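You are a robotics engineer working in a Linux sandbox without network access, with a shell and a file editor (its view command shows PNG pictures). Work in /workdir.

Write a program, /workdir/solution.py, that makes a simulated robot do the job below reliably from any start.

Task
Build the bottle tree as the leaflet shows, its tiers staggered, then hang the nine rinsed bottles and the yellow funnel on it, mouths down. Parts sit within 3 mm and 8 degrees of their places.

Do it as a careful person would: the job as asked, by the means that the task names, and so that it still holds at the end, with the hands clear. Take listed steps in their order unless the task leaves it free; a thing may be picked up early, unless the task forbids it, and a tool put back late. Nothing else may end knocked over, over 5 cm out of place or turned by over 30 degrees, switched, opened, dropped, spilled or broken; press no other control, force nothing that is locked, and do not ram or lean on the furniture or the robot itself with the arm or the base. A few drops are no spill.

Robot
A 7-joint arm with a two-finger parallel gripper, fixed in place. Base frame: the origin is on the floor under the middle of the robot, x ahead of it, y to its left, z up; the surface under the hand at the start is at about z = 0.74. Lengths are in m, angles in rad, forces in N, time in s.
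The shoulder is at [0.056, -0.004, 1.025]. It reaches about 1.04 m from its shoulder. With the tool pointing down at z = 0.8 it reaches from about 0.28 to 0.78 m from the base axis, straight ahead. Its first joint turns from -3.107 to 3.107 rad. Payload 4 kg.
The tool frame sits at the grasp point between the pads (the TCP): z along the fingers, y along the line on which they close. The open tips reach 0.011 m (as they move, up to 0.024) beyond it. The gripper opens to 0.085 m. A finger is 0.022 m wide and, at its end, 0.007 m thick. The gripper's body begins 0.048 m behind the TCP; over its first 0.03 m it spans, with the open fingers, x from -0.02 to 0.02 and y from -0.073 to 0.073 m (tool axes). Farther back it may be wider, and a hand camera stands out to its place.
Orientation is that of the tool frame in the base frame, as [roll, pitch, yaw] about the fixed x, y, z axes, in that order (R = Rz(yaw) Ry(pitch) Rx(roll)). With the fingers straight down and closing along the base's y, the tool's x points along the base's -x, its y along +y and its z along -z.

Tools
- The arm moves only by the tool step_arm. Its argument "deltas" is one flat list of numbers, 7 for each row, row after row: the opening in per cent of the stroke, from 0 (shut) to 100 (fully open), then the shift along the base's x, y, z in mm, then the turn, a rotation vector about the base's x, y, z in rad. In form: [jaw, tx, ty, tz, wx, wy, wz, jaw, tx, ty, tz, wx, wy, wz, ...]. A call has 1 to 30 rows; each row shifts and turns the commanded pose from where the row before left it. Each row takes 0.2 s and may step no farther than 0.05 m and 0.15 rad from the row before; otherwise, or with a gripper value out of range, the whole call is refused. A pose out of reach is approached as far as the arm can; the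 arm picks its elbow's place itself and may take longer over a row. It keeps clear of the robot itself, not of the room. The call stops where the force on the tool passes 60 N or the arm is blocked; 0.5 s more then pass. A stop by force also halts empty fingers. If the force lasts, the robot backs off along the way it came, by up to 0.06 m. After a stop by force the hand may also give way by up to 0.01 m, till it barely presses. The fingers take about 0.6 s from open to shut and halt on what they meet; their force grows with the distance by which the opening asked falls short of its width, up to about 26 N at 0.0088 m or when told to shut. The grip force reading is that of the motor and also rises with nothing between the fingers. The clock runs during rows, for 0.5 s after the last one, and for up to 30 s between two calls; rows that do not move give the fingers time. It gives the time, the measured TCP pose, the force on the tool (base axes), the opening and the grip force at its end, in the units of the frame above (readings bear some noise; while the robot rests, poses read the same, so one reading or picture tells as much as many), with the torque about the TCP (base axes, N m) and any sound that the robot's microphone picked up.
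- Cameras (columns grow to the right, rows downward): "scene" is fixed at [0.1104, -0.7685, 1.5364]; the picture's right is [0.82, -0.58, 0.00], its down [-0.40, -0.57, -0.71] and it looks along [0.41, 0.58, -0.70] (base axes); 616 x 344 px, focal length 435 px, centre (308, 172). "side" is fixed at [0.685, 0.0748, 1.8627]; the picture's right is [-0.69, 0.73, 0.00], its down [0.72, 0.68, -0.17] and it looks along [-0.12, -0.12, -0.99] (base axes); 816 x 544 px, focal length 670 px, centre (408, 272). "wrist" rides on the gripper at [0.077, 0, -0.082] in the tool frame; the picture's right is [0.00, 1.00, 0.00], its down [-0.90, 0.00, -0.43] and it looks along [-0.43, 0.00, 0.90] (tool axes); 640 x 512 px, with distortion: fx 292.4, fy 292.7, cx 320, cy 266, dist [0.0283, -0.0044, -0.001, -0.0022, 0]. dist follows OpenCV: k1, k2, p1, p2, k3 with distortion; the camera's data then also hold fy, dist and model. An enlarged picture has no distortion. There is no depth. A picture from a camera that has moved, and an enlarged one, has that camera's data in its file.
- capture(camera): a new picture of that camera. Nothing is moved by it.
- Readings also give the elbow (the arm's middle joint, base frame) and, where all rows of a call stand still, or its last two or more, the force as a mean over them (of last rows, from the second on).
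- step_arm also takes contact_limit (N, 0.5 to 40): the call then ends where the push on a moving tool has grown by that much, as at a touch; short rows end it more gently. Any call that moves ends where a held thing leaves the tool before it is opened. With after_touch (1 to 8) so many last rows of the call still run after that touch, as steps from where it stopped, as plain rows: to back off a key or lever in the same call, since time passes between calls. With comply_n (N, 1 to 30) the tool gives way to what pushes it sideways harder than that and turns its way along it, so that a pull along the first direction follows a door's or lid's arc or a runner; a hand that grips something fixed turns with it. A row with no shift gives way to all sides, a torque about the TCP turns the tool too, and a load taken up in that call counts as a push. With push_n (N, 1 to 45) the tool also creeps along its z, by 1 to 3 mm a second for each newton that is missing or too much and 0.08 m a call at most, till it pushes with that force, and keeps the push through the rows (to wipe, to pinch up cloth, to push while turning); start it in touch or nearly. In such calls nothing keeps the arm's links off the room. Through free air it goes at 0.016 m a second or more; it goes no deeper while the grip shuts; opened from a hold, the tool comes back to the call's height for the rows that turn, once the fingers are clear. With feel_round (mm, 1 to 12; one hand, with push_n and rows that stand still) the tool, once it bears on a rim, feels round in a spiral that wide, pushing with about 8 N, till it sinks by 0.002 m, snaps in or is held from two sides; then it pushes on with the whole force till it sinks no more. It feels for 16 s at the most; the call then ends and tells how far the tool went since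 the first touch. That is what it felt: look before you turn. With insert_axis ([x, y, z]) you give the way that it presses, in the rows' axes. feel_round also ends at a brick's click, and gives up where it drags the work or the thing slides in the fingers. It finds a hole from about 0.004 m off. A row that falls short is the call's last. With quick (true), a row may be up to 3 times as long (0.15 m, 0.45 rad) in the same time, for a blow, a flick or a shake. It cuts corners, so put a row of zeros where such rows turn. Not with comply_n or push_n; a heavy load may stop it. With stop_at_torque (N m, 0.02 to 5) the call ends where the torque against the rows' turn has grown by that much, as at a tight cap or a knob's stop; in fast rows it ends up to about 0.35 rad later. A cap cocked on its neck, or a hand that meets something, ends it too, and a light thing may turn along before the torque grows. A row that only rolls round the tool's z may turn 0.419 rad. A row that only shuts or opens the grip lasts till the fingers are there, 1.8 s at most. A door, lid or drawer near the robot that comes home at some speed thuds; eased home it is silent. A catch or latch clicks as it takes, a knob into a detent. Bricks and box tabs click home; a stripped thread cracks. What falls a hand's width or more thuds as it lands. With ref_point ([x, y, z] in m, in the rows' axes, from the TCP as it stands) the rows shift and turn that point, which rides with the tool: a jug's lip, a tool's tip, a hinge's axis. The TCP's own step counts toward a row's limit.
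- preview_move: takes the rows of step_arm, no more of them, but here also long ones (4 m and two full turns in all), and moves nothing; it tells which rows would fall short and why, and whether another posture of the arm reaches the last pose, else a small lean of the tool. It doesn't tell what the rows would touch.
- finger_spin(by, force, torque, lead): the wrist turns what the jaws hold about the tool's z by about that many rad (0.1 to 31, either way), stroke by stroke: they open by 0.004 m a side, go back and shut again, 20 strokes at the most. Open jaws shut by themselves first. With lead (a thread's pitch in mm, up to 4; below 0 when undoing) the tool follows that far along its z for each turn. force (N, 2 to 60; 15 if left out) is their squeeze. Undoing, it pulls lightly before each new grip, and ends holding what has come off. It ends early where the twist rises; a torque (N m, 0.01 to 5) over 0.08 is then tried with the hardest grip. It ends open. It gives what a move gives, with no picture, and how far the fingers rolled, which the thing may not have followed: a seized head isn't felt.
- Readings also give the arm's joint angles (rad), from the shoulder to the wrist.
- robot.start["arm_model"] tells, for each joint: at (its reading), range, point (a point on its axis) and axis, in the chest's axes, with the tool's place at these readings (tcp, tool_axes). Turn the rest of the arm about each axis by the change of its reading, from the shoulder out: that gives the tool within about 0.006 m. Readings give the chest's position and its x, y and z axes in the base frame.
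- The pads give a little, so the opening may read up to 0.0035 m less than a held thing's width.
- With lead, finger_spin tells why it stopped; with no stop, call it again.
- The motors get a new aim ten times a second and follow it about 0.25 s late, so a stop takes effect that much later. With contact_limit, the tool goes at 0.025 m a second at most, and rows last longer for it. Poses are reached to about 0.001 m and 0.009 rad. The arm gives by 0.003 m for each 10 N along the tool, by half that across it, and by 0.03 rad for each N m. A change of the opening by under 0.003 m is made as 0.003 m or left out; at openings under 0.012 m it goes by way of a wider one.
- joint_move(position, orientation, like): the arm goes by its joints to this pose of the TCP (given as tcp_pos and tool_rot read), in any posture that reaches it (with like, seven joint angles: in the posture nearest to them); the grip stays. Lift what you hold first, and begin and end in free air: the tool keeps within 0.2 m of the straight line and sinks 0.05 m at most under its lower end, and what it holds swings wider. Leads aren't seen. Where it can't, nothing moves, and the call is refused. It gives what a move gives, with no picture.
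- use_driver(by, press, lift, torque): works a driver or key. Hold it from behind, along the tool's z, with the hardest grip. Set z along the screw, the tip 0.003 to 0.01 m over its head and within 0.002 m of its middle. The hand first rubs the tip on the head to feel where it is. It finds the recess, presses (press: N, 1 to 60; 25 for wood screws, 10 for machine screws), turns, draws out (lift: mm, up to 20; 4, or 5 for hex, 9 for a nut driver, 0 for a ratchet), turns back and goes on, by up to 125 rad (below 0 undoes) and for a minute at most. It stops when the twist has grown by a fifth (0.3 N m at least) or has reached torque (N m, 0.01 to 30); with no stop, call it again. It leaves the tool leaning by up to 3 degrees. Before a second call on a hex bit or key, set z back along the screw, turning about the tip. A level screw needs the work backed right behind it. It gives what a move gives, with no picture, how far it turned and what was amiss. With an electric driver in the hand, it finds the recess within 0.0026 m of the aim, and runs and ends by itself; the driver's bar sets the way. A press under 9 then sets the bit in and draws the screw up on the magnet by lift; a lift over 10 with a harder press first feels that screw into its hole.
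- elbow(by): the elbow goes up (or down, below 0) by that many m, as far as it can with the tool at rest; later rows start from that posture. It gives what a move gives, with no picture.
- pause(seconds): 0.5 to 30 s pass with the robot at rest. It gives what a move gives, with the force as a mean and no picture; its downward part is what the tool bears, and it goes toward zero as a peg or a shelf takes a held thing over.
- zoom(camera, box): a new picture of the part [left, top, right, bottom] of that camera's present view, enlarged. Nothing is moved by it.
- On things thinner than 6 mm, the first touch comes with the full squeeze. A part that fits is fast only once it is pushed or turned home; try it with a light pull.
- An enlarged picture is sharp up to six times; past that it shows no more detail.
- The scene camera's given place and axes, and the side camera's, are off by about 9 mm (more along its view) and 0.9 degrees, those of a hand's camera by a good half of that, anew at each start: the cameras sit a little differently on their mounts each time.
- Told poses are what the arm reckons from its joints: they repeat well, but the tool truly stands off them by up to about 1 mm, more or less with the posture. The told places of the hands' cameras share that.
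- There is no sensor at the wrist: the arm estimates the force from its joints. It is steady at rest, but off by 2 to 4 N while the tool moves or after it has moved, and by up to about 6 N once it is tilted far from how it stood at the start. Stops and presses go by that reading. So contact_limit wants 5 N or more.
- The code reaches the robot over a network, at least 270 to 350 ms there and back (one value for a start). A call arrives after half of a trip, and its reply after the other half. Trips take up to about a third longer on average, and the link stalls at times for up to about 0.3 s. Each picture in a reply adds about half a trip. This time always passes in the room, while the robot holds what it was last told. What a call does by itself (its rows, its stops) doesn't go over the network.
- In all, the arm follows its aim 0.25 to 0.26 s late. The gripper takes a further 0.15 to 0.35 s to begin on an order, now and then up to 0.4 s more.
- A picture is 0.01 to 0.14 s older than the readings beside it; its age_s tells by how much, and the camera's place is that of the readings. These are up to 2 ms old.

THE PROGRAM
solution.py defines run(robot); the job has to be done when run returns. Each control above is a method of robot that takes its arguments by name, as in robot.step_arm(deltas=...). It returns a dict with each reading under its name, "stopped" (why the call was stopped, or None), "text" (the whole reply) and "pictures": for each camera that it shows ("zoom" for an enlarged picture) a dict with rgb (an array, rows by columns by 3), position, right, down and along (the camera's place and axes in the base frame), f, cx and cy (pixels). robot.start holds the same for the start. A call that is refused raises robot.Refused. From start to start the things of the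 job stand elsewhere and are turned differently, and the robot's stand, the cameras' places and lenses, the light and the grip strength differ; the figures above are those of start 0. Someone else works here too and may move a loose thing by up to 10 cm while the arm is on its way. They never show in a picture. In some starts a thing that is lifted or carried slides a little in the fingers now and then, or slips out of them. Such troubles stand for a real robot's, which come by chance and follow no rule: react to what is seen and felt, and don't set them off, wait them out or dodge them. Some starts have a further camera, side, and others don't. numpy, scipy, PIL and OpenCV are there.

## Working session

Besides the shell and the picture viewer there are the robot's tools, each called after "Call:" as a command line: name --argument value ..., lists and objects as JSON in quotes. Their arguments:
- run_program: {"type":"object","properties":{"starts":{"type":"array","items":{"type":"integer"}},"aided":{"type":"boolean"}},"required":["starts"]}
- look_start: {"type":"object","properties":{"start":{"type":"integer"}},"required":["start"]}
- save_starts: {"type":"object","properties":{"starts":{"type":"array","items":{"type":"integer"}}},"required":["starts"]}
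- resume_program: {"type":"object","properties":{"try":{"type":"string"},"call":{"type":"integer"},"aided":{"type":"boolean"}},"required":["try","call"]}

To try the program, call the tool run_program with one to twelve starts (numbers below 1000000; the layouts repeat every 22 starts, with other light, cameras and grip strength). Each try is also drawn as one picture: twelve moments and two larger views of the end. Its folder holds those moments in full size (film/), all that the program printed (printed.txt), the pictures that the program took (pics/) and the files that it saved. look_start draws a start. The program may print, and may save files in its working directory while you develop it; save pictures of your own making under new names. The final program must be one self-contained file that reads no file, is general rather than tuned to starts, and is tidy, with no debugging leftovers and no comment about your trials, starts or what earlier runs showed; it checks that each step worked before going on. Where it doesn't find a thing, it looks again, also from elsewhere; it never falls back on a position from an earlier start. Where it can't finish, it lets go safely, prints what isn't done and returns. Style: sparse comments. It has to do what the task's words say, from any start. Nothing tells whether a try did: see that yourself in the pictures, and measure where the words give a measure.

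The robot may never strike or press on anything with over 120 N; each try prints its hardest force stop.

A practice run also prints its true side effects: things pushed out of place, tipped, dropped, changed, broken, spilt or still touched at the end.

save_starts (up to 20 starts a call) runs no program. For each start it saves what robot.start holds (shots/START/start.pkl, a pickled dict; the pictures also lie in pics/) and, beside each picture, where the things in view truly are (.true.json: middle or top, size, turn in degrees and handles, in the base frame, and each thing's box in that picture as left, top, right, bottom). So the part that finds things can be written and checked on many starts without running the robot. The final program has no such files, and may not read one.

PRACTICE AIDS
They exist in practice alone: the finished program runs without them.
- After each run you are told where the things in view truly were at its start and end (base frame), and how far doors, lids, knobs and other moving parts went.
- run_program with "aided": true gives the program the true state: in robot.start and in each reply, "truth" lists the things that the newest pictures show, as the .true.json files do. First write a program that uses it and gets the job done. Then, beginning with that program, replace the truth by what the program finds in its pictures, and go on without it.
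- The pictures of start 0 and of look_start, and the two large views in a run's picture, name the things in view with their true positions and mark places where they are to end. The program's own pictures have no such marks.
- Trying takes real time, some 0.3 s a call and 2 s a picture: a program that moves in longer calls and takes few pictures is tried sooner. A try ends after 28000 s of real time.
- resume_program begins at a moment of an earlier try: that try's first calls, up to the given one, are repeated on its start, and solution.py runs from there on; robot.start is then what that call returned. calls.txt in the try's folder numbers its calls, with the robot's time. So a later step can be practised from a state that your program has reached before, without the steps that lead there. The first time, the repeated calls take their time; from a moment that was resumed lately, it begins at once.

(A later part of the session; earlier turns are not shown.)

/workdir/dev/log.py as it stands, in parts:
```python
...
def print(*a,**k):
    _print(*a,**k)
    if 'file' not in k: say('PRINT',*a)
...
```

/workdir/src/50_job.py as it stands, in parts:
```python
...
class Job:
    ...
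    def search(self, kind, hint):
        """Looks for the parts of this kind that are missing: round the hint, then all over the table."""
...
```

Call:
run_program --starts '[56,57,63,67,73,46,53,54]' --aided true

```text
start 56: the program ran to its end; ended at 626 s after 293 calls; force stops 0; side effects: none; picture: runs/017_start56/film.png
truly, at the start (base frame, m): drip dish middle [0.617, -0.119, 0.757], turned 85.0 degrees; white spacer middle [0.443, -0.113, 0.76], turned 22.0 degrees; peg tier middle [0.481, -0.371, 0.776], turned 101.0 degrees; rinsed bottle middle [0.381, 0.101, 0.763], turned -177.0 degrees; rinsed bottle middle [0.371, 0.241, 0.763], turned -177.0 degrees; rinsed bottle middle [0.45, 0.106, 0.763], turned -177.0 degrees; peg tier middle [0.449, -0.644, 0.776], turned -60.0 degrees; rinsed bottle middle [0.44, 0.246, 0.763], turned -177.0 degrees; rinsed bottle middle [0.518, 0.111, 0.763], turned -177.0 degrees; rinsed bottle middle [0.509, 0.251, 0.763], turned -177.0 degrees; peg tier middle [0.665, -0.375, 0.776], turned 89.0 degrees; rinsed bottle middle [0.587, 0.116, 0.763], turned -177.0 degrees; rinsed bottle middle [0.578, 0.255, 0.763], turned -177.0 degrees; rinsed bottle middle [0.656, 0.121, 0.763], turned -177.0 degrees; white spacer middle [0.356, -0.166, 0.76], turned 58.0 degrees; top spike middle [0.341, -0.251, 0.778], turned -35.0 degrees
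truly, at the end (base frame, m): drip dish middle [0.617, -0.119, 0.757], turned 85.0 degrees; white spacer middle [0.617, -0.12, 0.778], turned 26.0 degrees; peg tier middle [0.603, -0.11, 0.818], turned 145.0 degrees; rinsed bottle middle [0.688, -0.087, 0.851], turned -65.0 degrees; rinsed bottle middle [0.682, -0.165, 0.898], turned 36.0 degrees; rinsed bottle middle [0.61, -0.198, 0.851], turned 15.0 degrees; peg tier middle [0.632, -0.113, 0.912], turned 26.0 degrees; rinsed bottle middle [0.686, -0.086, 0.946], turned 36.0 degrees; rinsed bottle middle [0.552, -0.075, 0.851], turned -105.0 degrees; rinsed bottle middle [0.546, -0.154, 0.898], turned -84.0 degrees; peg tier middle [0.618, -0.103, 0.865], turned 85.0 degrees; rinsed bottle middle [0.612, -0.199, 0.945], turned -23.0 degrees; rinsed bottle middle [0.623, -0.042, 0.898], turned 42.0 degrees; rinsed bottle middle [0.552, -0.077, 0.945], turned 146.0 degrees; white spacer middle [0.617, -0.121, 0.943], turned 87.0 degrees; top spike middle [0.617, -0.121, 0.985], turned -33.0 degrees
The tree is built; the nine bottles and the funnel hang on it.
time None cpu 70

start 57: the program ran to its end; ended at 660 s after 307 calls; force stops 0; side effects: none; picture: runs/017_start57/film.png
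truly, at the start (base frame, m): drip dish middle [0.62, -0.159, 0.757], turned 14.0 degrees; white spacer middle [0.438, -0.011, 0.76], turned 154.0 degrees; peg tier middle [0.427, -0.426, 0.776], turned -158.0 degrees; rinsed bottle middle [0.474, 0.13, 0.763], turned -179.0 degrees; rinsed bottle middle [0.47, 0.27, 0.763], turned -179.0 degrees; rinsed bottle middle [0.543, 0.132, 0.763], turned -179.0 degrees; peg tier middle [0.518, -0.614, 0.776], turned -150.0 degrees; rinsed bottle middle [0.539, 0.272, 0.763], turned -179.0 degrees; rinsed bottle middle [0.612, 0.134, 0.763], turned -179.0 degrees; rinsed bottle middle [0.608, 0.274, 0.763], turned -179.0 degrees; peg tier middle [0.747, -0.405, 0.776], turned 17.0 degrees; rinsed bottle middle [0.681, 0.136, 0.763], turned -179.0 degrees; rinsed bottle middle [0.677, 0.276, 0.763], turned -179.0 degrees; rinsed bottle middle [0.749, 0.138, 0.763], turned -179.0 degrees; white spacer middle [0.426, -0.115, 0.76], turned -145.0 degrees; top spike middle [0.437, -0.297, 0.778], turned 24.0 degrees
truly, at the end (base frame, m): drip dish middle [0.62, -0.159, 0.757], turned 14.0 degrees; white spacer middle [0.619, -0.16, 0.943], turned 74.0 degrees; peg tier middle [0.603, -0.165, 0.818], turned -165.0 degrees; rinsed bottle middle [0.675, -0.215, 0.851], turned 46.0 degrees; rinsed bottle middle [0.695, -0.139, 0.898], turned -28.0 degrees; rinsed bottle middle [0.64, -0.084, 0.851], turned -35.0 degrees; peg tier middle [0.615, -0.177, 0.865], turned -104.0 degrees; rinsed bottle middle [0.674, -0.215, 0.946], turned 20.0 degrees; rinsed bottle middle [0.545, -0.18, 0.852], turned 67.0 degrees; rinsed bottle middle [0.564, -0.105, 0.898], turned 92.0 degrees; peg tier middle [0.624, -0.144, 0.912], turned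 74.0 degrees; rinsed bottle middle [0.6, -0.236, 0.898], turned 32.0 degrees; rinsed bottle middle [0.545, -0.179, 0.946], turned -81.0 degrees; rinsed bottle middle [0.641, -0.085, 0.945], turned 74.0 degrees; white spacer middle [0.62, -0.16, 0.778], turned -166.0 degrees; yellow funnel middle [0.62, -0.16, 0.996], turned -26.0 degrees
The tree is built; the nine bottles and the funnel hang on it.
time None cpu 68

start 63: the program ran to its end; ended at 665 s after 308 calls; force stops 0; side effects: none; picture: runs/017_start63/film.png
truly, at the start (base frame, m): drip dish middle [0.604, -0.164, 0.757], turned -19.0 degrees; white spacer middle [0.409, -0.028, 0.76], turned -1.0 degrees; peg tier middle [0.436, -0.411, 0.776], turned 0.0 degrees; rinsed bottle middle [0.421, 0.155, 0.763], turned 171.0 degrees; rinsed bottle middle [0.442, 0.294, 0.763], turned 171.0 degrees; rinsed bottle middle [0.489, 0.145, 0.763], turned 171.0 degrees; peg tier middle [0.473, -0.672, 0.776], turned -103.0 degrees; rinsed bottle middle [0.51, 0.284, 0.763], turned 171.0 degrees; rinsed bottle middle [0.558, 0.135, 0.763], turned 171.0 degrees; rinsed bottle middle [0.578, 0.273, 0.763], turned 171.0 degrees; peg tier middle [0.736, -0.429, 0.776], turned 177.0 degrees; rinsed bottle middle [0.626, 0.125, 0.763], turned 171.0 degrees; rinsed bottle middle [0.647, 0.263, 0.763], turned 171.0 degrees; rinsed bottle middle [0.694, 0.114, 0.763], turned 171.0 degrees; white spacer middle [0.352, -0.124, 0.76], turned 8.0 degrees; top spike middle [0.588, -0.428, 0.778], turned 77.0 degrees
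truly, at the end (base frame, m): drip dish middle [0.604, -0.164, 0.757], turned -19.0 degrees; white spacer middle [0.604, -0.164, 0.778], turned -19.0 degrees; peg tier middle [0.617, -0.153, 0.818], turned 40.0 degrees; rinsed bottle middle [0.664, -0.114, 0.851], turned -50.0 degrees; rinsed bottle middle [0.679, -0.189, 0.898], turned 25.0 degrees; rinsed bottle middle [0.531, -0.138, 0.851], turned -63.0 degrees; peg tier middle [0.621, -0.17, 0.865], turned -19.0 degrees; rinsed bottle middle [0.664, -0.113, 0.945], turned 40.0 degrees; rinsed bottle middle [0.619, -0.241, 0.851], turned 30.0 degrees; rinsed bottle middle [0.618, -0.242, 0.945], turned -10.0 degrees; peg tier middle [0.588, -0.159, 0.912], turned 160.0 degrees; rinsed bottle middle [0.589, -0.087, 0.898], turned 58.0 degrees; rinsed bottle middle [0.532, -0.137, 0.945], turned -63.0 degrees; rinsed bottle middle [0.545, -0.216, 0.898], turned -96.0 degrees; white spacer middle [0.605, -0.164, 0.943], turned 40.0 degrees; top spike middle [0.604, -0.164, 0.985], turned 100.0 degrees
The tree is built; the nine bottles and the funnel hang on it.
time None cpu 69

start 67: the program ran to its end; ended at 732 s after 326 calls; force stops 0; side effects: none; picture: runs/017_start67/film.png
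truly, at the start (base frame, m): drip dish middle [0.648, -0.289, 0.757], turned 90.0 degrees; white spacer middle [0.488, -0.218, 0.76], turned -134.0 degrees; peg tier middle [0.398, -0.507, 0.776], turned -92.0 degrees; rinsed bottle middle [0.42, -0.018, 0.763], turned -171.0 degrees; rinsed bottle middle [0.396, 0.12, 0.763], turned -171.0 degrees; rinsed bottle middle [0.488, -0.006, 0.763], turned -171.0 degrees; peg tier middle [0.468, -0.712, 0.776], turned 116.0 degrees; rinsed bottle middle [0.464, 0.132, 0.763], turned -171.0 degrees; rinsed bottle middle [0.556, 0.006, 0.763], turned -171.0 degrees; rinsed bottle middle [0.532, 0.144, 0.763], turned -171.0 degrees; peg tier middle [0.56, -0.532, 0.776], turned -79.0 degrees; rinsed bottle middle [0.624, 0.018, 0.763], turned -171.0 degrees; rinsed bottle middle [0.599, 0.156, 0.763], turned -171.0 degrees; rinsed bottle middle [0.692, 0.03, 0.763], turned -171.0 degrees; white spacer middle [0.382, -0.219, 0.76], turned 74.0 degrees; top spike middle [0.378, -0.338, 0.778], turned -158.0 degrees
truly, at the end (base frame, m): drip dish middle [0.648, -0.289, 0.757], turned 90.0 degrees; white spacer middle [0.647, -0.289, 0.943], turned 90.0 degrees; peg tier middle [0.647, -0.307, 0.818], turned -90.0 degrees; rinsed bottle middle [0.715, -0.25, 0.851], turned -60.0 degrees; rinsed bottle middle [0.578, -0.327, 0.898], turned 29.0 degrees; rinsed bottle middle [0.58, -0.25, 0.851], turned -74.0 degrees; peg tier middle [0.632, -0.281, 0.912], turned 150.0 degrees; rinsed bottle middle [0.58, -0.249, 0.945], turned -74.0 degrees; rinsed bottle middle [0.647, -0.368, 0.851], turned 19.0 degrees; rinsed bottle middle [0.647, -0.368, 0.945], turned -19.0 degrees; peg tier middle [0.662, -0.298, 0.865],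 turned -31.0 degrees; rinsed bottle middle [0.714, -0.329, 0.898], turned 13.0 degrees; rinsed bottle middle [0.715, -0.251, 0.945], turned 30.0 degrees; rinsed bottle middle [0.648, -0.211, 0.898], turned 46.0 degrees; white spacer middle [0.647, -0.289, 0.778], turned 150.0 degrees; top spike middle [0.648, -0.289, 0.985], turned -30.0 degrees
Trying again: there is no clear way
The tree is built; the nine bottles and the funnel hang on it.
time None cpu 91

start 73: the program ran to its end; ended at 714 s after 329 calls; force stops 0; side effects: none; picture: runs/017_start73/film.png
truly, at the start (base frame, m): drip dish middle [0.631, -0.161, 0.757], turned -99.0 degrees; white spacer middle [0.452, -0.065, 0.76], turned -29.0 degrees; peg tier middle [0.483, -0.434, 0.776], turned -124.0 degrees; rinsed bottle middle [0.486, 0.13, 0.763], turned 176.0 degrees; rinsed bottle middle [0.495, 0.27, 0.763], turned 176.0 degrees; rinsed bottle middle [0.554, 0.126, 0.763], turned 176.0 degrees; peg tier middle [0.505, -0.636, 0.776], turned -106.0 degrees; rinsed bottle middle [0.563, 0.266, 0.763], turned 176.0 degrees; rinsed bottle middle [0.623, 0.122, 0.763], turned 176.0 degrees; rinsed bottle middle [0.632, 0.261, 0.763], turned 176.0 degrees; peg tier middle [0.66, -0.418, 0.776], turned -104.0 degrees; rinsed bottle middle [0.692, 0.117, 0.763], turned 176.0 degrees; rinsed bottle middle [0.701, 0.257, 0.763], turned 176.0 degrees; rinsed bottle middle [0.761, 0.113, 0.763], turned 176.0 degrees; white spacer middle [0.427, -0.137, 0.76], turned 178.0 degrees; top spike middle [0.444, -0.217, 0.778], turned 136.0 degrees
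truly, at the end (base frame, m): drip dish middle [0.631, -0.161, 0.757], turned -99.0 degrees; white spacer middle [0.631, -0.161, 0.778], turned -40.0 degrees; peg tier middle [0.628, -0.178, 0.818], turned -99.0 degrees; rinsed bottle middle [0.704, -0.133, 0.851], turned -69.0 degrees; rinsed bottle middle [0.557, -0.189, 0.898], turned 64.0 degrees; rinsed bottle middle [0.571, -0.111, 0.852], turned -83.0 degrees; peg tier middle [0.644, -0.172, 0.865], turned -39.0 degrees; rinsed bottle middle [0.642, -0.084, 0.898], turned 38.0 degrees; rinsed bottle middle [0.619, -0.239, 0.851], turned 11.0 degrees; rinsed bottle middle [0.619, -0.239, 0.945], turned 38.0 degrees; peg tier middle [0.628, -0.179, 0.912], turned -98.0 degrees; rinsed bottle middle [0.691, -0.211, 0.898], turned 4.0 degrees; rinsed bottle middle [0.569, -0.113, 0.945], turned 98.0 degrees; rinsed bottle middle [0.703, -0.132, 0.945], turned 22.0 degrees; white spacer middle [0.631, -0.162, 0.943], turned 142.0 degrees; top spike middle [0.631, -0.162, 0.985], turned 142.0 degrees
The tree is built; the nine bottles and the funnel hang on it.
time None cpu 78

start 46: the program ran to its end; ended at 632 s after 307 calls; force stops 0; side effects: none; picture: runs/017_start46/film.png
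truly, at the start (base frame, m): drip dish middle [0.596, -0.074, 0.757], turned 86.0 degrees; white spacer middle [0.394, -0.138, 0.76], turned 42.0 degrees; peg tier middle [0.481, -0.278, 0.776], turned -97.0 degrees; rinsed bottle middle [0.375, 0.174, 0.763], turned 177.0 degrees; rinsed bottle middle [0.381, 0.314, 0.763], turned 177.0 degrees; rinsed bottle middle [0.444, 0.171, 0.763], turned 177.0 degrees; peg tier middle [0.47, -0.495, 0.776], turned -88.0 degrees; rinsed bottle middle [0.449, 0.311, 0.763], turned 177.0 degrees; rinsed bottle middle [0.513, 0.168, 0.763], turned 177.0 degrees; rinsed bottle middle [0.518, 0.308, 0.763], turned 177.0 degrees; peg tier middle [0.703, -0.334, 0.776], turned 100.0 degrees; rinsed bottle middle [0.582, 0.166, 0.763], turned 177.0 degrees; rinsed bottle middle [0.587, 0.305, 0.763], turned 177.0 degrees; rinsed bottle middle [0.651, 0.163, 0.763], turned 177.0 degrees; white spacer middle [0.4, -0.047, 0.76], turned 175.0 degrees; top spike middle [0.363, -0.215, 0.778], turned 36.0 degrees
truly, at the end (base frame, m): drip dish middle [0.596, -0.074, 0.757], turned 86.0 degrees; white spacer middle [0.596, -0.074, 0.778], turned 85.0 degrees; peg tier middle [0.595, -0.091, 0.818], turned -95.0 degrees; rinsed bottle middle [0.661, -0.118, 0.898], turned 36.0 degrees; rinsed bottle middle [0.667, -0.041, 0.851], turned -45.0 degrees; rinsed bottle middle [0.532, -0.029, 0.851], turned -106.0 degrees; peg tier middle [0.61, -0.084, 0.865], turned -35.0 degrees; rinsed bottle middle [0.532, -0.03, 0.946], turned 160.0 degrees; rinsed bottle middle [0.59, -0.152, 0.851], turned 15.0 degrees; rinsed bottle middle [0.588, -0.15, 0.947], turned 22.0 degrees; peg tier middle [0.582, -0.064, 0.912], turned 145.0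 degrees; rinsed bottle middle [0.603, 0.003, 0.899], turned 49.0 degrees; rinsed bottle middle [0.666, -0.04, 0.946], turned 62.0 degrees; rinsed bottle middle [0.526, -0.107, 0.899], turned -89.0 degrees; white spacer middle [0.596, -0.074, 0.943], turned 146.0 degrees; top spike middle [0.595, -0.073, 0.985], turned 86.0 degrees
The tree is built; the nine bottles and the funnel hang on it.
time None cpu 69

start 53: the program ran to its end; ended at 647 s after 301 calls; force stops 0; side effects: none; picture: runs/017_start53/film.png
truly, at the start (base frame, m): drip dish middle [0.639, -0.15, 0.757], turned -107.0 degrees; white spacer middle [0.419, -0.024, 0.76], turned 27.0 degrees; peg tier middle [0.508, -0.394, 0.776], turned -65.0 degrees; rinsed bottle middle [0.474, 0.109, 0.763], turned -171.0 degrees; rinsed bottle middle [0.452, 0.247, 0.763], turned -171.0 degrees; rinsed bottle middle [0.543, 0.12, 0.763], turned -171.0 degrees; peg tier middle [0.539, -0.618, 0.776], turned -74.0 degrees; rinsed bottle middle [0.52, 0.258, 0.763], turned -171.0 degrees; rinsed bottle middle [0.611, 0.131, 0.763], turned -171.0 degrees; rinsed bottle middle [0.588, 0.269, 0.763], turned -171.0 degrees; peg tier middle [0.71, -0.425, 0.776], turned 0.0 degrees; rinsed bottle middle [0.679, 0.142, 0.763], turned -171.0 degrees; rinsed bottle middle [0.656, 0.28, 0.763], turned -171.0 degrees; rinsed bottle middle [0.747, 0.153, 0.763], turned -171.0 degrees; white spacer middle [0.451, -0.113, 0.76], turned 44.0 degrees; top spike middle [0.403, -0.202, 0.778], turned -179.0 degrees
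truly, at the end (base frame, m): drip dish middle [0.639, -0.15, 0.757], turned -107.0 degrees; white spacer middle [0.64, -0.15, 0.943], turned -47.0 degrees; peg tier middle [0.651, -0.163, 0.818], turned -46.0 degrees; rinsed bottle middle [0.694, -0.206, 0.851], turned 44.0 degrees; rinsed bottle middle [0.715, -0.132, 0.898], turned -30.0 degrees; rinsed bottle middle [0.564, -0.17, 0.851], turned 85.0 degrees; peg tier middle [0.656, -0.146, 0.865], turned 14.0 degrees; rinsed bottle middle [0.585, -0.093, 0.898], turned 90.0 degrees; rinsed bottle middle [0.661, -0.075, 0.851], turned -35.0 degrees; rinsed bottle middle [0.617, -0.225, 0.898], turned -17.0 degrees; peg tier middle [0.644, -0.134, 0.912], turned 73.0 degrees; rinsed bottle middle [0.693, -0.208, 0.945], turned 24.0 degrees; rinsed bottle middle [0.563, -0.167, 0.945], turned -78.0 degrees; rinsed bottle middle [0.662, -0.075, 0.945], turned 73.0 degrees; white spacer middle [0.639, -0.15, 0.778], turned 74.0 degrees; top spike middle [0.64, -0.15, 0.985], turned -107.0 degrees
The tree is built; the nine bottles and the funnel hang on it.
time None cpu 68

start 54: the program ran to its end; ended at 686 s after 315 calls; force stops 0; side effects: none; picture: runs/017_start54/film.png
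truly, at the start (base frame, m): drip dish middle [0.597, -0.086, 0.757], turned -88.0 degrees; white spacer middle [0.424, -0.041, 0.76], turned -152.0 degrees; peg tier middle [0.397, -0.276, 0.776], turned -91.0 degrees; rinsed bottle middle [0.407, 0.231, 0.763], turned 178.0 degrees; rinsed bottle middle [0.412, 0.371, 0.763], turned 178.0 degrees; rinsed bottle middle [0.476, 0.229, 0.763], turned 178.0 degrees; peg tier middle [0.481, -0.472, 0.776], turned 98.0 degrees; rinsed bottle middle [0.481, 0.369, 0.763], turned 178.0 degrees; rinsed bottle middle [0.545, 0.226, 0.763], turned 178.0 degrees; rinsed bottle middle [0.55, 0.366, 0.763], turned 178.0 degrees; peg tier middle [0.595, -0.284, 0.776], turned -95.0 degrees; rinsed bottle middle [0.614, 0.224, 0.763], turned 178.0 degrees; rinsed bottle middle [0.619, 0.364, 0.763], turned 178.0 degrees; rinsed bottle middle [0.683, 0.222, 0.763], turned 178.0 degrees; white spacer middle [0.358, -0.157, 0.76], turned 67.0 degrees; top spike middle [0.433, 0.065, 0.778], turned -17.0 degrees
truly, at the end (base frame, m): drip dish middle [0.597, -0.086, 0.757], turned -88.0 degrees; white spacer middle [0.597, -0.086, 0.778], turned -148.0 degrees; peg tier middle [0.612, -0.093, 0.865], turned -28.0 degrees; rinsed bottle middle [0.664, -0.045, 0.851], turned -59.0 degrees; rinsed bottle middle [0.666, -0.122, 0.898], turned 16.0 degrees; rinsed bottle middle [0.528, -0.048, 0.851], turned -72.0 degrees; peg tier middle [0.581, -0.077, 0.912], turned 152.0 degrees; rinsed bottle middle [0.663, -0.044, 0.945], turned 32.0 degrees; rinsed bottle middle [0.599, -0.164, 0.851], turned 21.0 degrees; rinsed bottle middle [0.599, -0.163, 0.945], turned 1.0 degrees; peg tier middle [0.597, -0.103, 0.818], turned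 -88.0 degrees; rinsed bottle middle [0.593, -0.007, 0.898], turned 49.0 degrees; rinsed bottle middle [0.528, -0.048, 0.946], turned 83.0 degrees; rinsed bottle middle [0.53, -0.127, 0.898], turned -77.0 degrees; white spacer middle [0.596, -0.085, 0.943], turned 32.0 degrees; top spike middle [0.596, -0.086, 0.985], turned -28.0 degrees
The tree is built; the nine bottles and the funnel hang on it.
time None cpu 68
```

```bash
cd /workdir && grep -B6 -A14 "PRINT Trying" runs/017_start67/notes.txt | cut -c1-160; python3 - <<'EOF'
import glob,re,numpy as np
E=[];H=[]
for f in glob.glob('runs/017*/notes.txt'):
    for l in open(f):
        m=re.search(r'\] (entry|home) \[(.*)\]',l)
        if m: (E if m[1]=='entry' else H).append(np.array(m[2].split(),float))
E,H=np.array(E),np.array(H); print(E.mean(0),E.std(0),H.mean(0),H.std(0),abs(H).max(0),(H-E).std(0),[np.corrcoef(E[:,k],H[:,k])[0,1] for k in range(3)])
EOF
grep -h -E "RESYNC" runs/017*/notes.txt | wc -l; grep -h "twist" runs/017*/notes.txt | awk '{printf "%s ",$6}'; echo; grep -h "target" runs/017*/notes.txt | awk '{print $NF}' | sort -n | head -5
```

```text
[100 None] held bottle [0.4 0.3 0.3 0.  0.  0. ] 0.37
[100 621.7] entry [ 0.6 -0.2  0.3]
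[100 624.7] home [-0.8 -0.3 -0.3]
[100 624.7] on -0.3 twist 0.8 [ 2.6  0.3 -2. ] 
[101 None] hung 1.5 0.51
[101 None] plan funnel 1.16
[101 None] PRINT Trying again: there is no clear way
[102 None] rim [0. 0. 0.] 0.57
[108 None] tree [0.66 0.64 0.64 0.71 0.71 0.72] [ 0.6466 -0.2898  0.74  ] 30.262299051573947 [-5.7062 -0.069  -8.8024 -7.9673  5.5367  3.3748]
[108 None] plan funnel 1.13
[109 None] sight funnel 1.5 0.53
[110 None] sight funnel 2.1 0.49
[110 705.8] grip 0.0159
[111 None] held funnel [  0.3  -0.1  -0.9   1.2 -18.4   2.2] 0.67
[111 None] target spike [ 0.3  0.7  0.  -0.   0.   0. ] 0.82
[111 719.6] SHORT [-0.0006 -0.0003 -0.005 ] [-0.0022  0.0017 -0.0025] [-0.909  0.723 -0.023  1.384 -1.176  1.189  1.991] [-0.4  0.6  0.4] 
[111 719.6] seat [0.6 0.3 2. ] [-0.4  0.6  0.4] stopped in row 15: the force on the tool changed b
[112 None] after [ -0.2  -0.3   4.    8.5 -15.9  -0. ] 0.7
[113 None] tier [ 1.   0.1 -0.   0.   0.  -9.6] 0.35
[113 None] tier [ 0.7  0.1  0.  -0.   0.  -6.1] 0.3
[113 None] tier [ 1.   0.2  0.1 -0.  -0.  12.4] 0.48
[-0.5875     -0.07083333  0.4       ] [0.83432233 0.69530918 0.7592028 ] [-0.75       -0.10138889  0.76666667] [0.82546283 0.77522274 0.85764536] [2.9 2.1 2.7] [0.46679686 0.50377433 0.53229065] [np.float64(0.8418613627976468), np.float64(0.7705069954449372), np.float64(0.7898701023015176)]
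10
0.0 2.1 1.5 -0.3 -0.5 -1.0 0.4 -0.6 0.7 0.1 -2.6 -0.6 -2.0 0.1 1.2 -0.8 -0.5 -0.2 0.5 -3.2 -0.6 -0.2 -0.5 -0.6 -0.1 -0.1 0.3 0.5 3.2 1.4 0.6 0.4 0.1 -0.0 1.0 -0.8 0.5 0.2 0.2 -0.6 0.8 0.1 -1.6 2.2 -0.5 0.0 0.1 0.5 0.4 0.0 0.1 0.1 -0.8 -0.5 0.6 -0.1 1.0 -0.3 1.8 -0.1 0.7 -1.0 0.8 0.2 0.8 -0.2 1.5 1.0 -1.2 0.4 -0.4 2.7 
0.65
0.7
0.71
0.71
0.73
```

```bash
cd /workdir && ls && wc -l src/*.py && cat mk.sh && cat src/10_base.py
```

```text
acc.pkl
dev
ed.py
funnels.pkl
helds.pkl
lib.py
m0.npy
m1.py
m2.py
m3.py
m4.py
meas.py
mk.sh
mkd.sh
mont.py
montage.py
pairs.pkl
pegs.pkl
pics
res26.pkl
res28.pkl
runs
shots
solution.py
src
start0
t1.py
t10.py
t11.py
t12.py
t13.py
t14.py
t15.py
t16.py
t17.py
t18.py
t19.py
t2.py
t20.py
t21.py
t22.py
t23.py
t24.py
t25.py
t26.py
t27.py
t28.py
t29.py
t3.py
t30.py
t4.py
t5.py
t6.py
t7.py
t8.py
t9.py
t_bot.py
t_cal.py
t_fing.py
t_hang.py
t_hung.py
t_ik.py
t_parts.py
t_peg.py
t_peg2.py
t_peg3.py
t_peg4.py
t_peg5.py
t_peg6.py
t_peg7.py
t_peg8.py
t_pick.py
truth.py
  347 src/10_base.py
  472 src/20_vision.py
  163 src/30_arm.py
   22 src/40_plan.py
  522 src/50_job.py
 1526 total
cd /workdir; cat src/*.py dev/log.py > solution.py; python3 -m pyflakes solution.py 2>/dev/null; python3 -c "import ast;ast.parse(open('solution.py').read())"
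"""Builds the bottle tree and hangs the bottles and the funnel on it."""
from functools import cached_property
from itertools import product

import cv2
import numpy as np
from scipy import ndimage
from scipy.spatial.distance import cdist
from scipy.spatial.transform import Rotation

UP = np.array([0.0, 0.0, 1.0])
FLAT = np.eye(3)[:2]
DEG = np.pi / 180


class Trouble(Exception):
    """A step did not work out."""


def unit(v):
    v = np.asarray(v, float)
    return v / (np.linalg.norm(v, axis=-1, keepdims=True) + 1e-12)


def norm(v):
    return np.linalg.norm(v, axis=-1)


def level(angle):
    return np.array([np.cos(angle), np.sin(angle), 0.0])


def heading(v):
    return np.arctan2(v[1], v[0])


def slant(v):
    return np.arctan2(norm(v[..., :2]), v[..., 2])


def wrap(a, period=2 * np.pi):
    return (a + period / 2) % period - period / 2


def pose(t=(0, 0, 0), w=(0, 0, 0)):
    T = np.eye(4)
    T[:3, :3] = cv2.Rodrigues(np.asarray(w, float))[0]
    T[:3, 3] = t
    return T


def frame(t, z, x):
    """The pose at t with this z axis and its x axis nearest to x."""
    z = unit(z)
    y = unit(np.cross(z, x))
    T = np.eye(4)
    T[:3] = np.column_stack([np.cross(y, z), y, z, t])
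    return T


def turn_of(R):
    return Rotation.from_matrix(R[..., :3, :3]).as_rotvec()


def inv(T):
    return np.linalg.inv(T)


def apply(T, X):
    return X @ np.swapaxes(T[..., :3, :3], -1, -2) + T[..., None, :3, 3]


def shifted(T, d):
    T = T.copy()
    T[..., :3, 3] += d
    return T


def backed(T, distance):
    return shifted(T, -distance * T[..., :3, 2])


def about(point, w):
    """The turn by w about a point."""
    return pose(point, w) @ pose(-point)


def spins(angles):
    return np.array([pose(w=UP * a * DEG) for a in angles])


def gap(A, B):
    """Shift and turn, in base axes, that lead from pose A to pose B."""
    return B[..., :3, 3] - A[..., :3, 3], turn_of(B[..., :3, :3] @ np.swapaxes(A[..., :3, :3], -1, -2))


def between(A, B, step=0.03, turn=0.1):
    d, w = gap(A, B)
    n = max(1, int(np.ceil(max(norm(d) / step, norm(w) / turn))))
    path = np.array([pose(w=w * k / n) @ A for k in range(1, n + 1)])
    path[:, :3, 3] = A[:3, 3] + np.arange(1, n + 1)[:, None] / n * d
    return path


# ---------------------------------------------------------------- the parts

ROUND, HEX, CLEAR = range(3)


def lathe(profile, form=ROUND, T=np.eye(4)):
    """Frusta from (height, radius) pairs in mm. A hexagon's radius is taken to its flats."""
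    P = np.array(profile, float) / 1000
    return [(T, a[0], b[0], a[1], b[1], form) for a, b in zip(P, P[1:]) if b[0] > a[0]]


def hoops(*circles):
    return [(np.eye(4), z / 1000, z / 1000, r / 1000, r / 1000, ROUND) for z, r in circles]


def prism(height):
    return lathe([(0, 18), (height, 18)], HEX)


def post(z):
    return lathe([(z, 10), (z + 11, 10), (z + 16, 7.2)], HEX)


def placed(model, T):
    return [(T @ f[0],) + f[1:] for f in model]


PEGS = [pose(w=UP * 120 * DEG * k) @ pose(0.0003 * UP, [0, 45 * DEG, 0]) for k in range(3)]
PEG = [(20, 6.6), (46, 6.6), (46, 13.8), (49, 13.8), (49, 8.5), (63.4, 8.5), (98.7, 3.1)]
COLLAR, PEG_LENGTH, SAG = 0.049, 0.05, 6 * DEG
RIM = hoops((22, 116))
MODEL = {
    "dish": lathe([(4, 30), (18, 23)]) + post(18) + RIM,
    "spacer": prism(24) + post(24),
    "tier": prism(47) + post(47) + [f for T in PEGS for f in lathe(PEG, ROUND, T)],
    "spike": prism(24) + lathe([(24, 8), (43, 8), (43, 13.4), (46, 13.4), (46, 4.25), (65.5, 4.25), (76, 2.1)]),
    "funnel": lathe([(0, 35), (8, 35), (43, 8), (72.5, 7.2)]),
    "bottle": lathe([(0, 12.1), (18, 12.1), (26.5, 18.8), (106, 18.8)], CLEAR)
    + hoops((-0.2, 11.8), (14, 14.8), (107.2, 18.3)),
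}
COLOUR = {"dish": "red", "tier": "red", "spacer": "pale", "spike": "pale", "funnel": "yellow"}
SEAT = {"dish": 0.018, "spacer": 0.024, "tier": 0.047, "spike": 0.011}
MIDDLE = {"dish": 0.02, "spacer": 0.017, "tier": 0.032, "spike": 0.025, "funnel": 0.022, "bottle": 0.054}
SYMMETRY = {"spacer": 60, "tier": 120, "spike": 60, "funnel": 20, "bottle": 10}
LYING = {"spacer": (90, 124), "tier": (68, 180), "spike": (90, 102), "funnel": (113,)}
GRIP_WIDTH = {"spacer": 0.02, "tier": 0.02, "spike": 0.036, "funnel": 0.0155, "bottle": 0.038}
GRIP_HEIGHT = {"spacer": 0.0258, "tier": 0.0488, "spike": 0.009, "funnel": 0.05}
TABLE, MAT, DISH_FLOOR, BOTTLE_RADIUS = 0.74, 0.004, 0.006, 0.019
LEAFLET, LEAFLET_LEAN = np.array([0.3, 0.43, 0.008]), 30 * DEG


def ring(z, r, form=ROUND, n=24):
    a = (np.arange(6) + 0.5) * 60 * DEG if form == HEX else np.arange(n) * 2 * np.pi / n
    r = r / np.cos(30 * DEG) if form == HEX else r
    return np.column_stack([r * np.cos(a), r * np.sin(a), np.full(len(a), z)])


def corners(model):
    """For each piece of a model, points round both its ends."""
    return [apply(T, np.vstack([ring(z0, r0, form), ring(z1, r1, form)])) for T, z0, z1, r0, r1, form in model]


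def spheres_at(X, r):
    return np.column_stack([X, np.broadcast_to(r, len(X))])


def beads(model):
    """Spheres (x, y, z, r) that stand in for a model in clearance checks."""
    out = []
    for T, z0, z1, r0, r1, form in model:
        r0, r1 = (r * (1.12 if form == HEX else 1) for r in (r0, r1))
        inset = min(0.5 * (z1 - z0), 0.6 * min(r0, r1))
        n = int((z1 - z0 - 2 * inset) / (1.2 * min(r0, r1)) + 1.7)
        for z in np.linspace(z0 + inset, z1 - inset, n * (z1 > z0)):
            r = np.interp(z, [z0, z1], [r0, r1])
            flat = r > 1.5 * (z1 - z0)
            out.append(spheres_at(apply(T, ring(z, 0.7 * r, n=8) if flat else z * UP[None]), 0.3 * r if flat else r))
    return np.vstack(out)


BEADS = {kind: beads(model) for kind, model in MODEL.items()}
BEADS["dish"] = np.vstack([BEADS["dish"], spheres_at(ring(0.013, 0.11, n=56), 0.01)])


def carried(T, spheres):
    X = apply(T, spheres[:, :3])
    return np.concatenate([X, np.broadcast_to(spheres[:, 3:], X.shape[:-1] + (1,))], -1)


class Part:
    def __init__(self, kind, T, doubt=0.0):
        self.kind, self.T, self.doubt = kind, T, doubt

    @property
    def model(self):
        return placed(MODEL[self.kind], self.T)

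    @property
    def beads(self):
        return carried(self.T, BEADS[self.kind])

    @property
    def middle(self):
        return self.T[:3, 3] + MIDDLE[self.kind] * self.T[:3, 2]

    def off(self, T):
        """How far the part would move at most in going to this pose."""
        X = BEADS[self.kind][:, :3]
        return norm(apply(T, X) - apply(self.T, X)).max()


def shape(parts):
    return [f for p in parts for f in p.model]


def tipped(kind, angle):
    """The pose of a part that lies on a level top, tipped by so many degrees, its middle over the origin."""
    T = pose(w=[0, -angle * DEG, 0]) @ pose(-MIDDLE[kind] * UP)
    return shifted(T, -apply(T, np.vstack(corners(MODEL[kind])))[:, 2].min() * UP)


# ---------------------------------------------------------------- the arm's shape and joints

def tip_reach(width):
    return np.sqrt(0.057 ** 2 - (width / 2 - 0.0052) ** 2) - 0.0325


def hand_beads(width):
    tip, y = tip_reach(width), width / 2
    out = [[0, 0, z, 0.04] for z in (-0.12, -0.155, -0.19, -0.225, -0.26)]
    out += [[0.081, 0, -0.1, 0.021], [0.055, 0, -0.113, 0.014], [-0.042, 0, -0.092, 0.02],
            [-0.042, 0, -0.114, 0.02], [0.056, 0, -0.149, 0.029]]
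    for s in (1, -1):
        out += [[x, s * (y + 0.006), tip - z, 0.007] for x in (-0.005, 0.005) for z in (0.014, 0.028)]
        out += [[x, s * (y + 0.0035), tip - 0.003, 0.0045] for x in (-0.008, 0, 0.008)]
        out += [[0, s * (y + 0.013), tip - 0.052, 0.019], [0, s * (0.036 + 0.5 * y), tip - 0.094, 0.019],
                [0, s * (0.024 + 0.75 * y), tip - 0.073, 0.018],
                [0, s * 0.017, -0.072, 0.026], [0.056, s * 0.031, -0.149, 0.029]]
    return np.array(out)


class Joints:
    """Kinematics of the arm; all methods take stacks of postures or poses."""

    def __init__(self, start):
        model = start["arm_model"]
        chest = np.eye(4)
        chest[:3] = np.column_stack([*start["chest axes"], start["chest position"]])
        self.at = np.array(model["at"])
        self.low, self.high = np.array(model["range"]).T
        self.point = apply(chest, np.array(model["point"]))
        self.axis = unit(np.array(model["axis"]) @ chest[:3, :3].T)
        self.cross = np.cross(np.eye(3), self.axis[:, None])
        self.tool = chest @ frame(model["tcp"], model["tool_axes"][2], model["tool_axes"][0])
        self.shoulder = self.point[1]

    def forward(self, q):
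        """Tool poses, and a point on each joint's axis with that axis."""
        a = (q - self.at)[..., None, None]
        R = np.eye(3) + np.sin(a) * self.cross + (1 - np.cos(a)) * (self.cross @ self.cross)
        link = np.zeros(q.shape + (4, 4))
        link[..., :3, :3], link[..., 3, 3] = R, 1
        link[..., :3, 3] = self.point - (R @ self.point[..., None])[..., 0]
        for k in range(1, 7):
            link[..., k, :, :] = link[..., k - 1, :, :] @ link[..., k, :, :]
        R = link[..., :3, :3]
        points = (R @ self.point[..., None])[..., 0] + link[..., :3, 3]
        return link[..., 6, :, :] @ self.tool, points, (R @ self.axis[..., None])[..., 0]

    def step(self, q, goal):
        """The least change of the joints toward the goal, and how far off they were."""
        T, points, axes = self.forward(q)
        d, w = gap(T, goal)
        e = np.concatenate([d, 0.3 * w], -1)
        J = np.concatenate([np.cross(axes, T[..., None, :3, 3] - points), 0.3 * axes], -1)
        dq = (J @ np.linalg.solve(np.swapaxes(J, -1, -2) @ J + 1e-4 * np.eye(6), e[..., None]))[..., 0]
        return q + dq / np.maximum(1, np.abs(dq).max(-1, keepdims=True) / 0.5), norm(e)

    def track(self, q, goal, rounds=3):
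        for _ in range(rounds):
            q, error = self.step(q, goal)
        return q, error

    def solve(self, goal):
        """Postures with the elbow up, and how far each is from its limits."""
        upper, fore = norm(self.point[3] - self.point[1]), norm(self.point[5] - self.point[3])
        u = goal[:, :3, 3] - goal[:, :3, 2] * norm(self.tool[:3, 3] - self.point[5]) - self.shoulder
        span = np.minimum(norm(u), upper + fore - 1e-3)[:, None]
        u = unit(u)
        along = (span ** 2 + upper ** 2 - fore ** 2) / (2 * span)
        out = np.cross(u, unit(np.cross(UP, u)))
        elbow = along * u + np.sqrt(np.maximum(upper ** 2 - along ** 2, 0)) * out
        sign = np.where((elbow * u)[:, :2].sum(1) < 0, -1, 1)
        q1 = np.arctan2(sign * elbow[:, 1], sign * elbow[:, 0])
        q2 = sign * np.arccos(np.clip(elbow[:, 2] / upper, -1, 1))
        R = Rotation.from_euler("ZY", np.column_stack([q1, q2]))
        f = R.inv().apply(unit(span * u - elbow))
        q3, q4 = np.arctan2(f[:, 1], f[:, 0]), np.arccos(np.clip(f[:, 2], -1, 1))
        R = R * Rotation.from_euler("ZY", np.column_stack([q3, q4]))
        W = np.swapaxes(R.as_matrix(), 1, 2) @ goal[:, :3, :3]
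        q5, q6 = np.arctan2(W[:, 1, 2], W[:, 0, 2]), np.arccos(np.clip(W[:, 2, 2], -1, 1))
        q7 = np.arctan2(-W[:, 2, 1], W[:, 2, 0])
        q, error = self.track(np.column_stack([q1, q2, -q3, q4, -q5, q6, -q7]), goal, 4)
        q[:, 6] = wrap(q[:, 6])
        return q, np.where(error < 1e-3, self.slack(q), -1)

    def slack(self, q):
        """Angle left to the nearest joint limit, the stretched elbow and the straight wrist included."""
        room = np.minimum(q - self.low, self.high - q).min(-1)
        return np.minimum(room, np.minimum(q[..., 3] - 0.15, q[..., 5] - 0.1))

    def beads(self, q):
        points = self.forward(q)[1]
        shoulder, elbow, wrist = (points[..., k, None, :] for k in (1, 3, 5))
        s = np.linspace(0, 1, 5)[:, None]
        X = np.concatenate([elbow + s * (wrist - elbow), shoulder + s[2:4] * (elbow - shoulder)], -2)
        r = np.broadcast_to([0.075, 0.06, 0.05, 0.055, 0.068, 0.055, 0.065], X.shape[:-1])
        return np.concatenate([X, r[..., None]], -1)


class Room:
    """What the arm has to keep clear of: all below a height, spheres and the leaflet."""

    def __init__(self, floor, spheres=(), leaflet=None):
        self.floor, self.leaflet = floor, leaflet
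        self.spheres = np.vstack([[0, 0, -9, 0], *spheres])

    def clearance(self, S):
        X, r = S[..., :3], S[..., 3]
        points, spheres = X.reshape(-1, 3), self.spheres
        nearest = [(cdist(points[k:k + 2000], spheres[:, :3]) - spheres[:, 3]).min(1) for k in range(0, len(points), 2000)]
        d = np.minimum(np.concatenate(nearest).reshape(r.shape), X[..., 2] - self.floor)
        if self.leaflet is not None:
            Y = (X - self.leaflet[:3, 3]) @ self.leaflet[:3, :3]
            Y[..., 2] = np.maximum(Y[..., 2], 0)
            d = np.minimum(d, norm(np.maximum(np.abs(Y) - LEAFLET / 2, 0)) - 0.004)
        return (d - r).min(-1)


def leaflet_pose(foot, back):
    """The leaflet's middle, x up its face and z out of it, from the middle of its foot and the way it leans."""
    x = np.cos(LEAFLET_LEAN) * UP + np.sin(LEAFLET_LEAN) * back
    return frame(foot + x * LEAFLET[0] / 2, np.sin(LEAFLET_LEAN) * UP - np.cos(LEAFLET_LEAN) * back, x)
```

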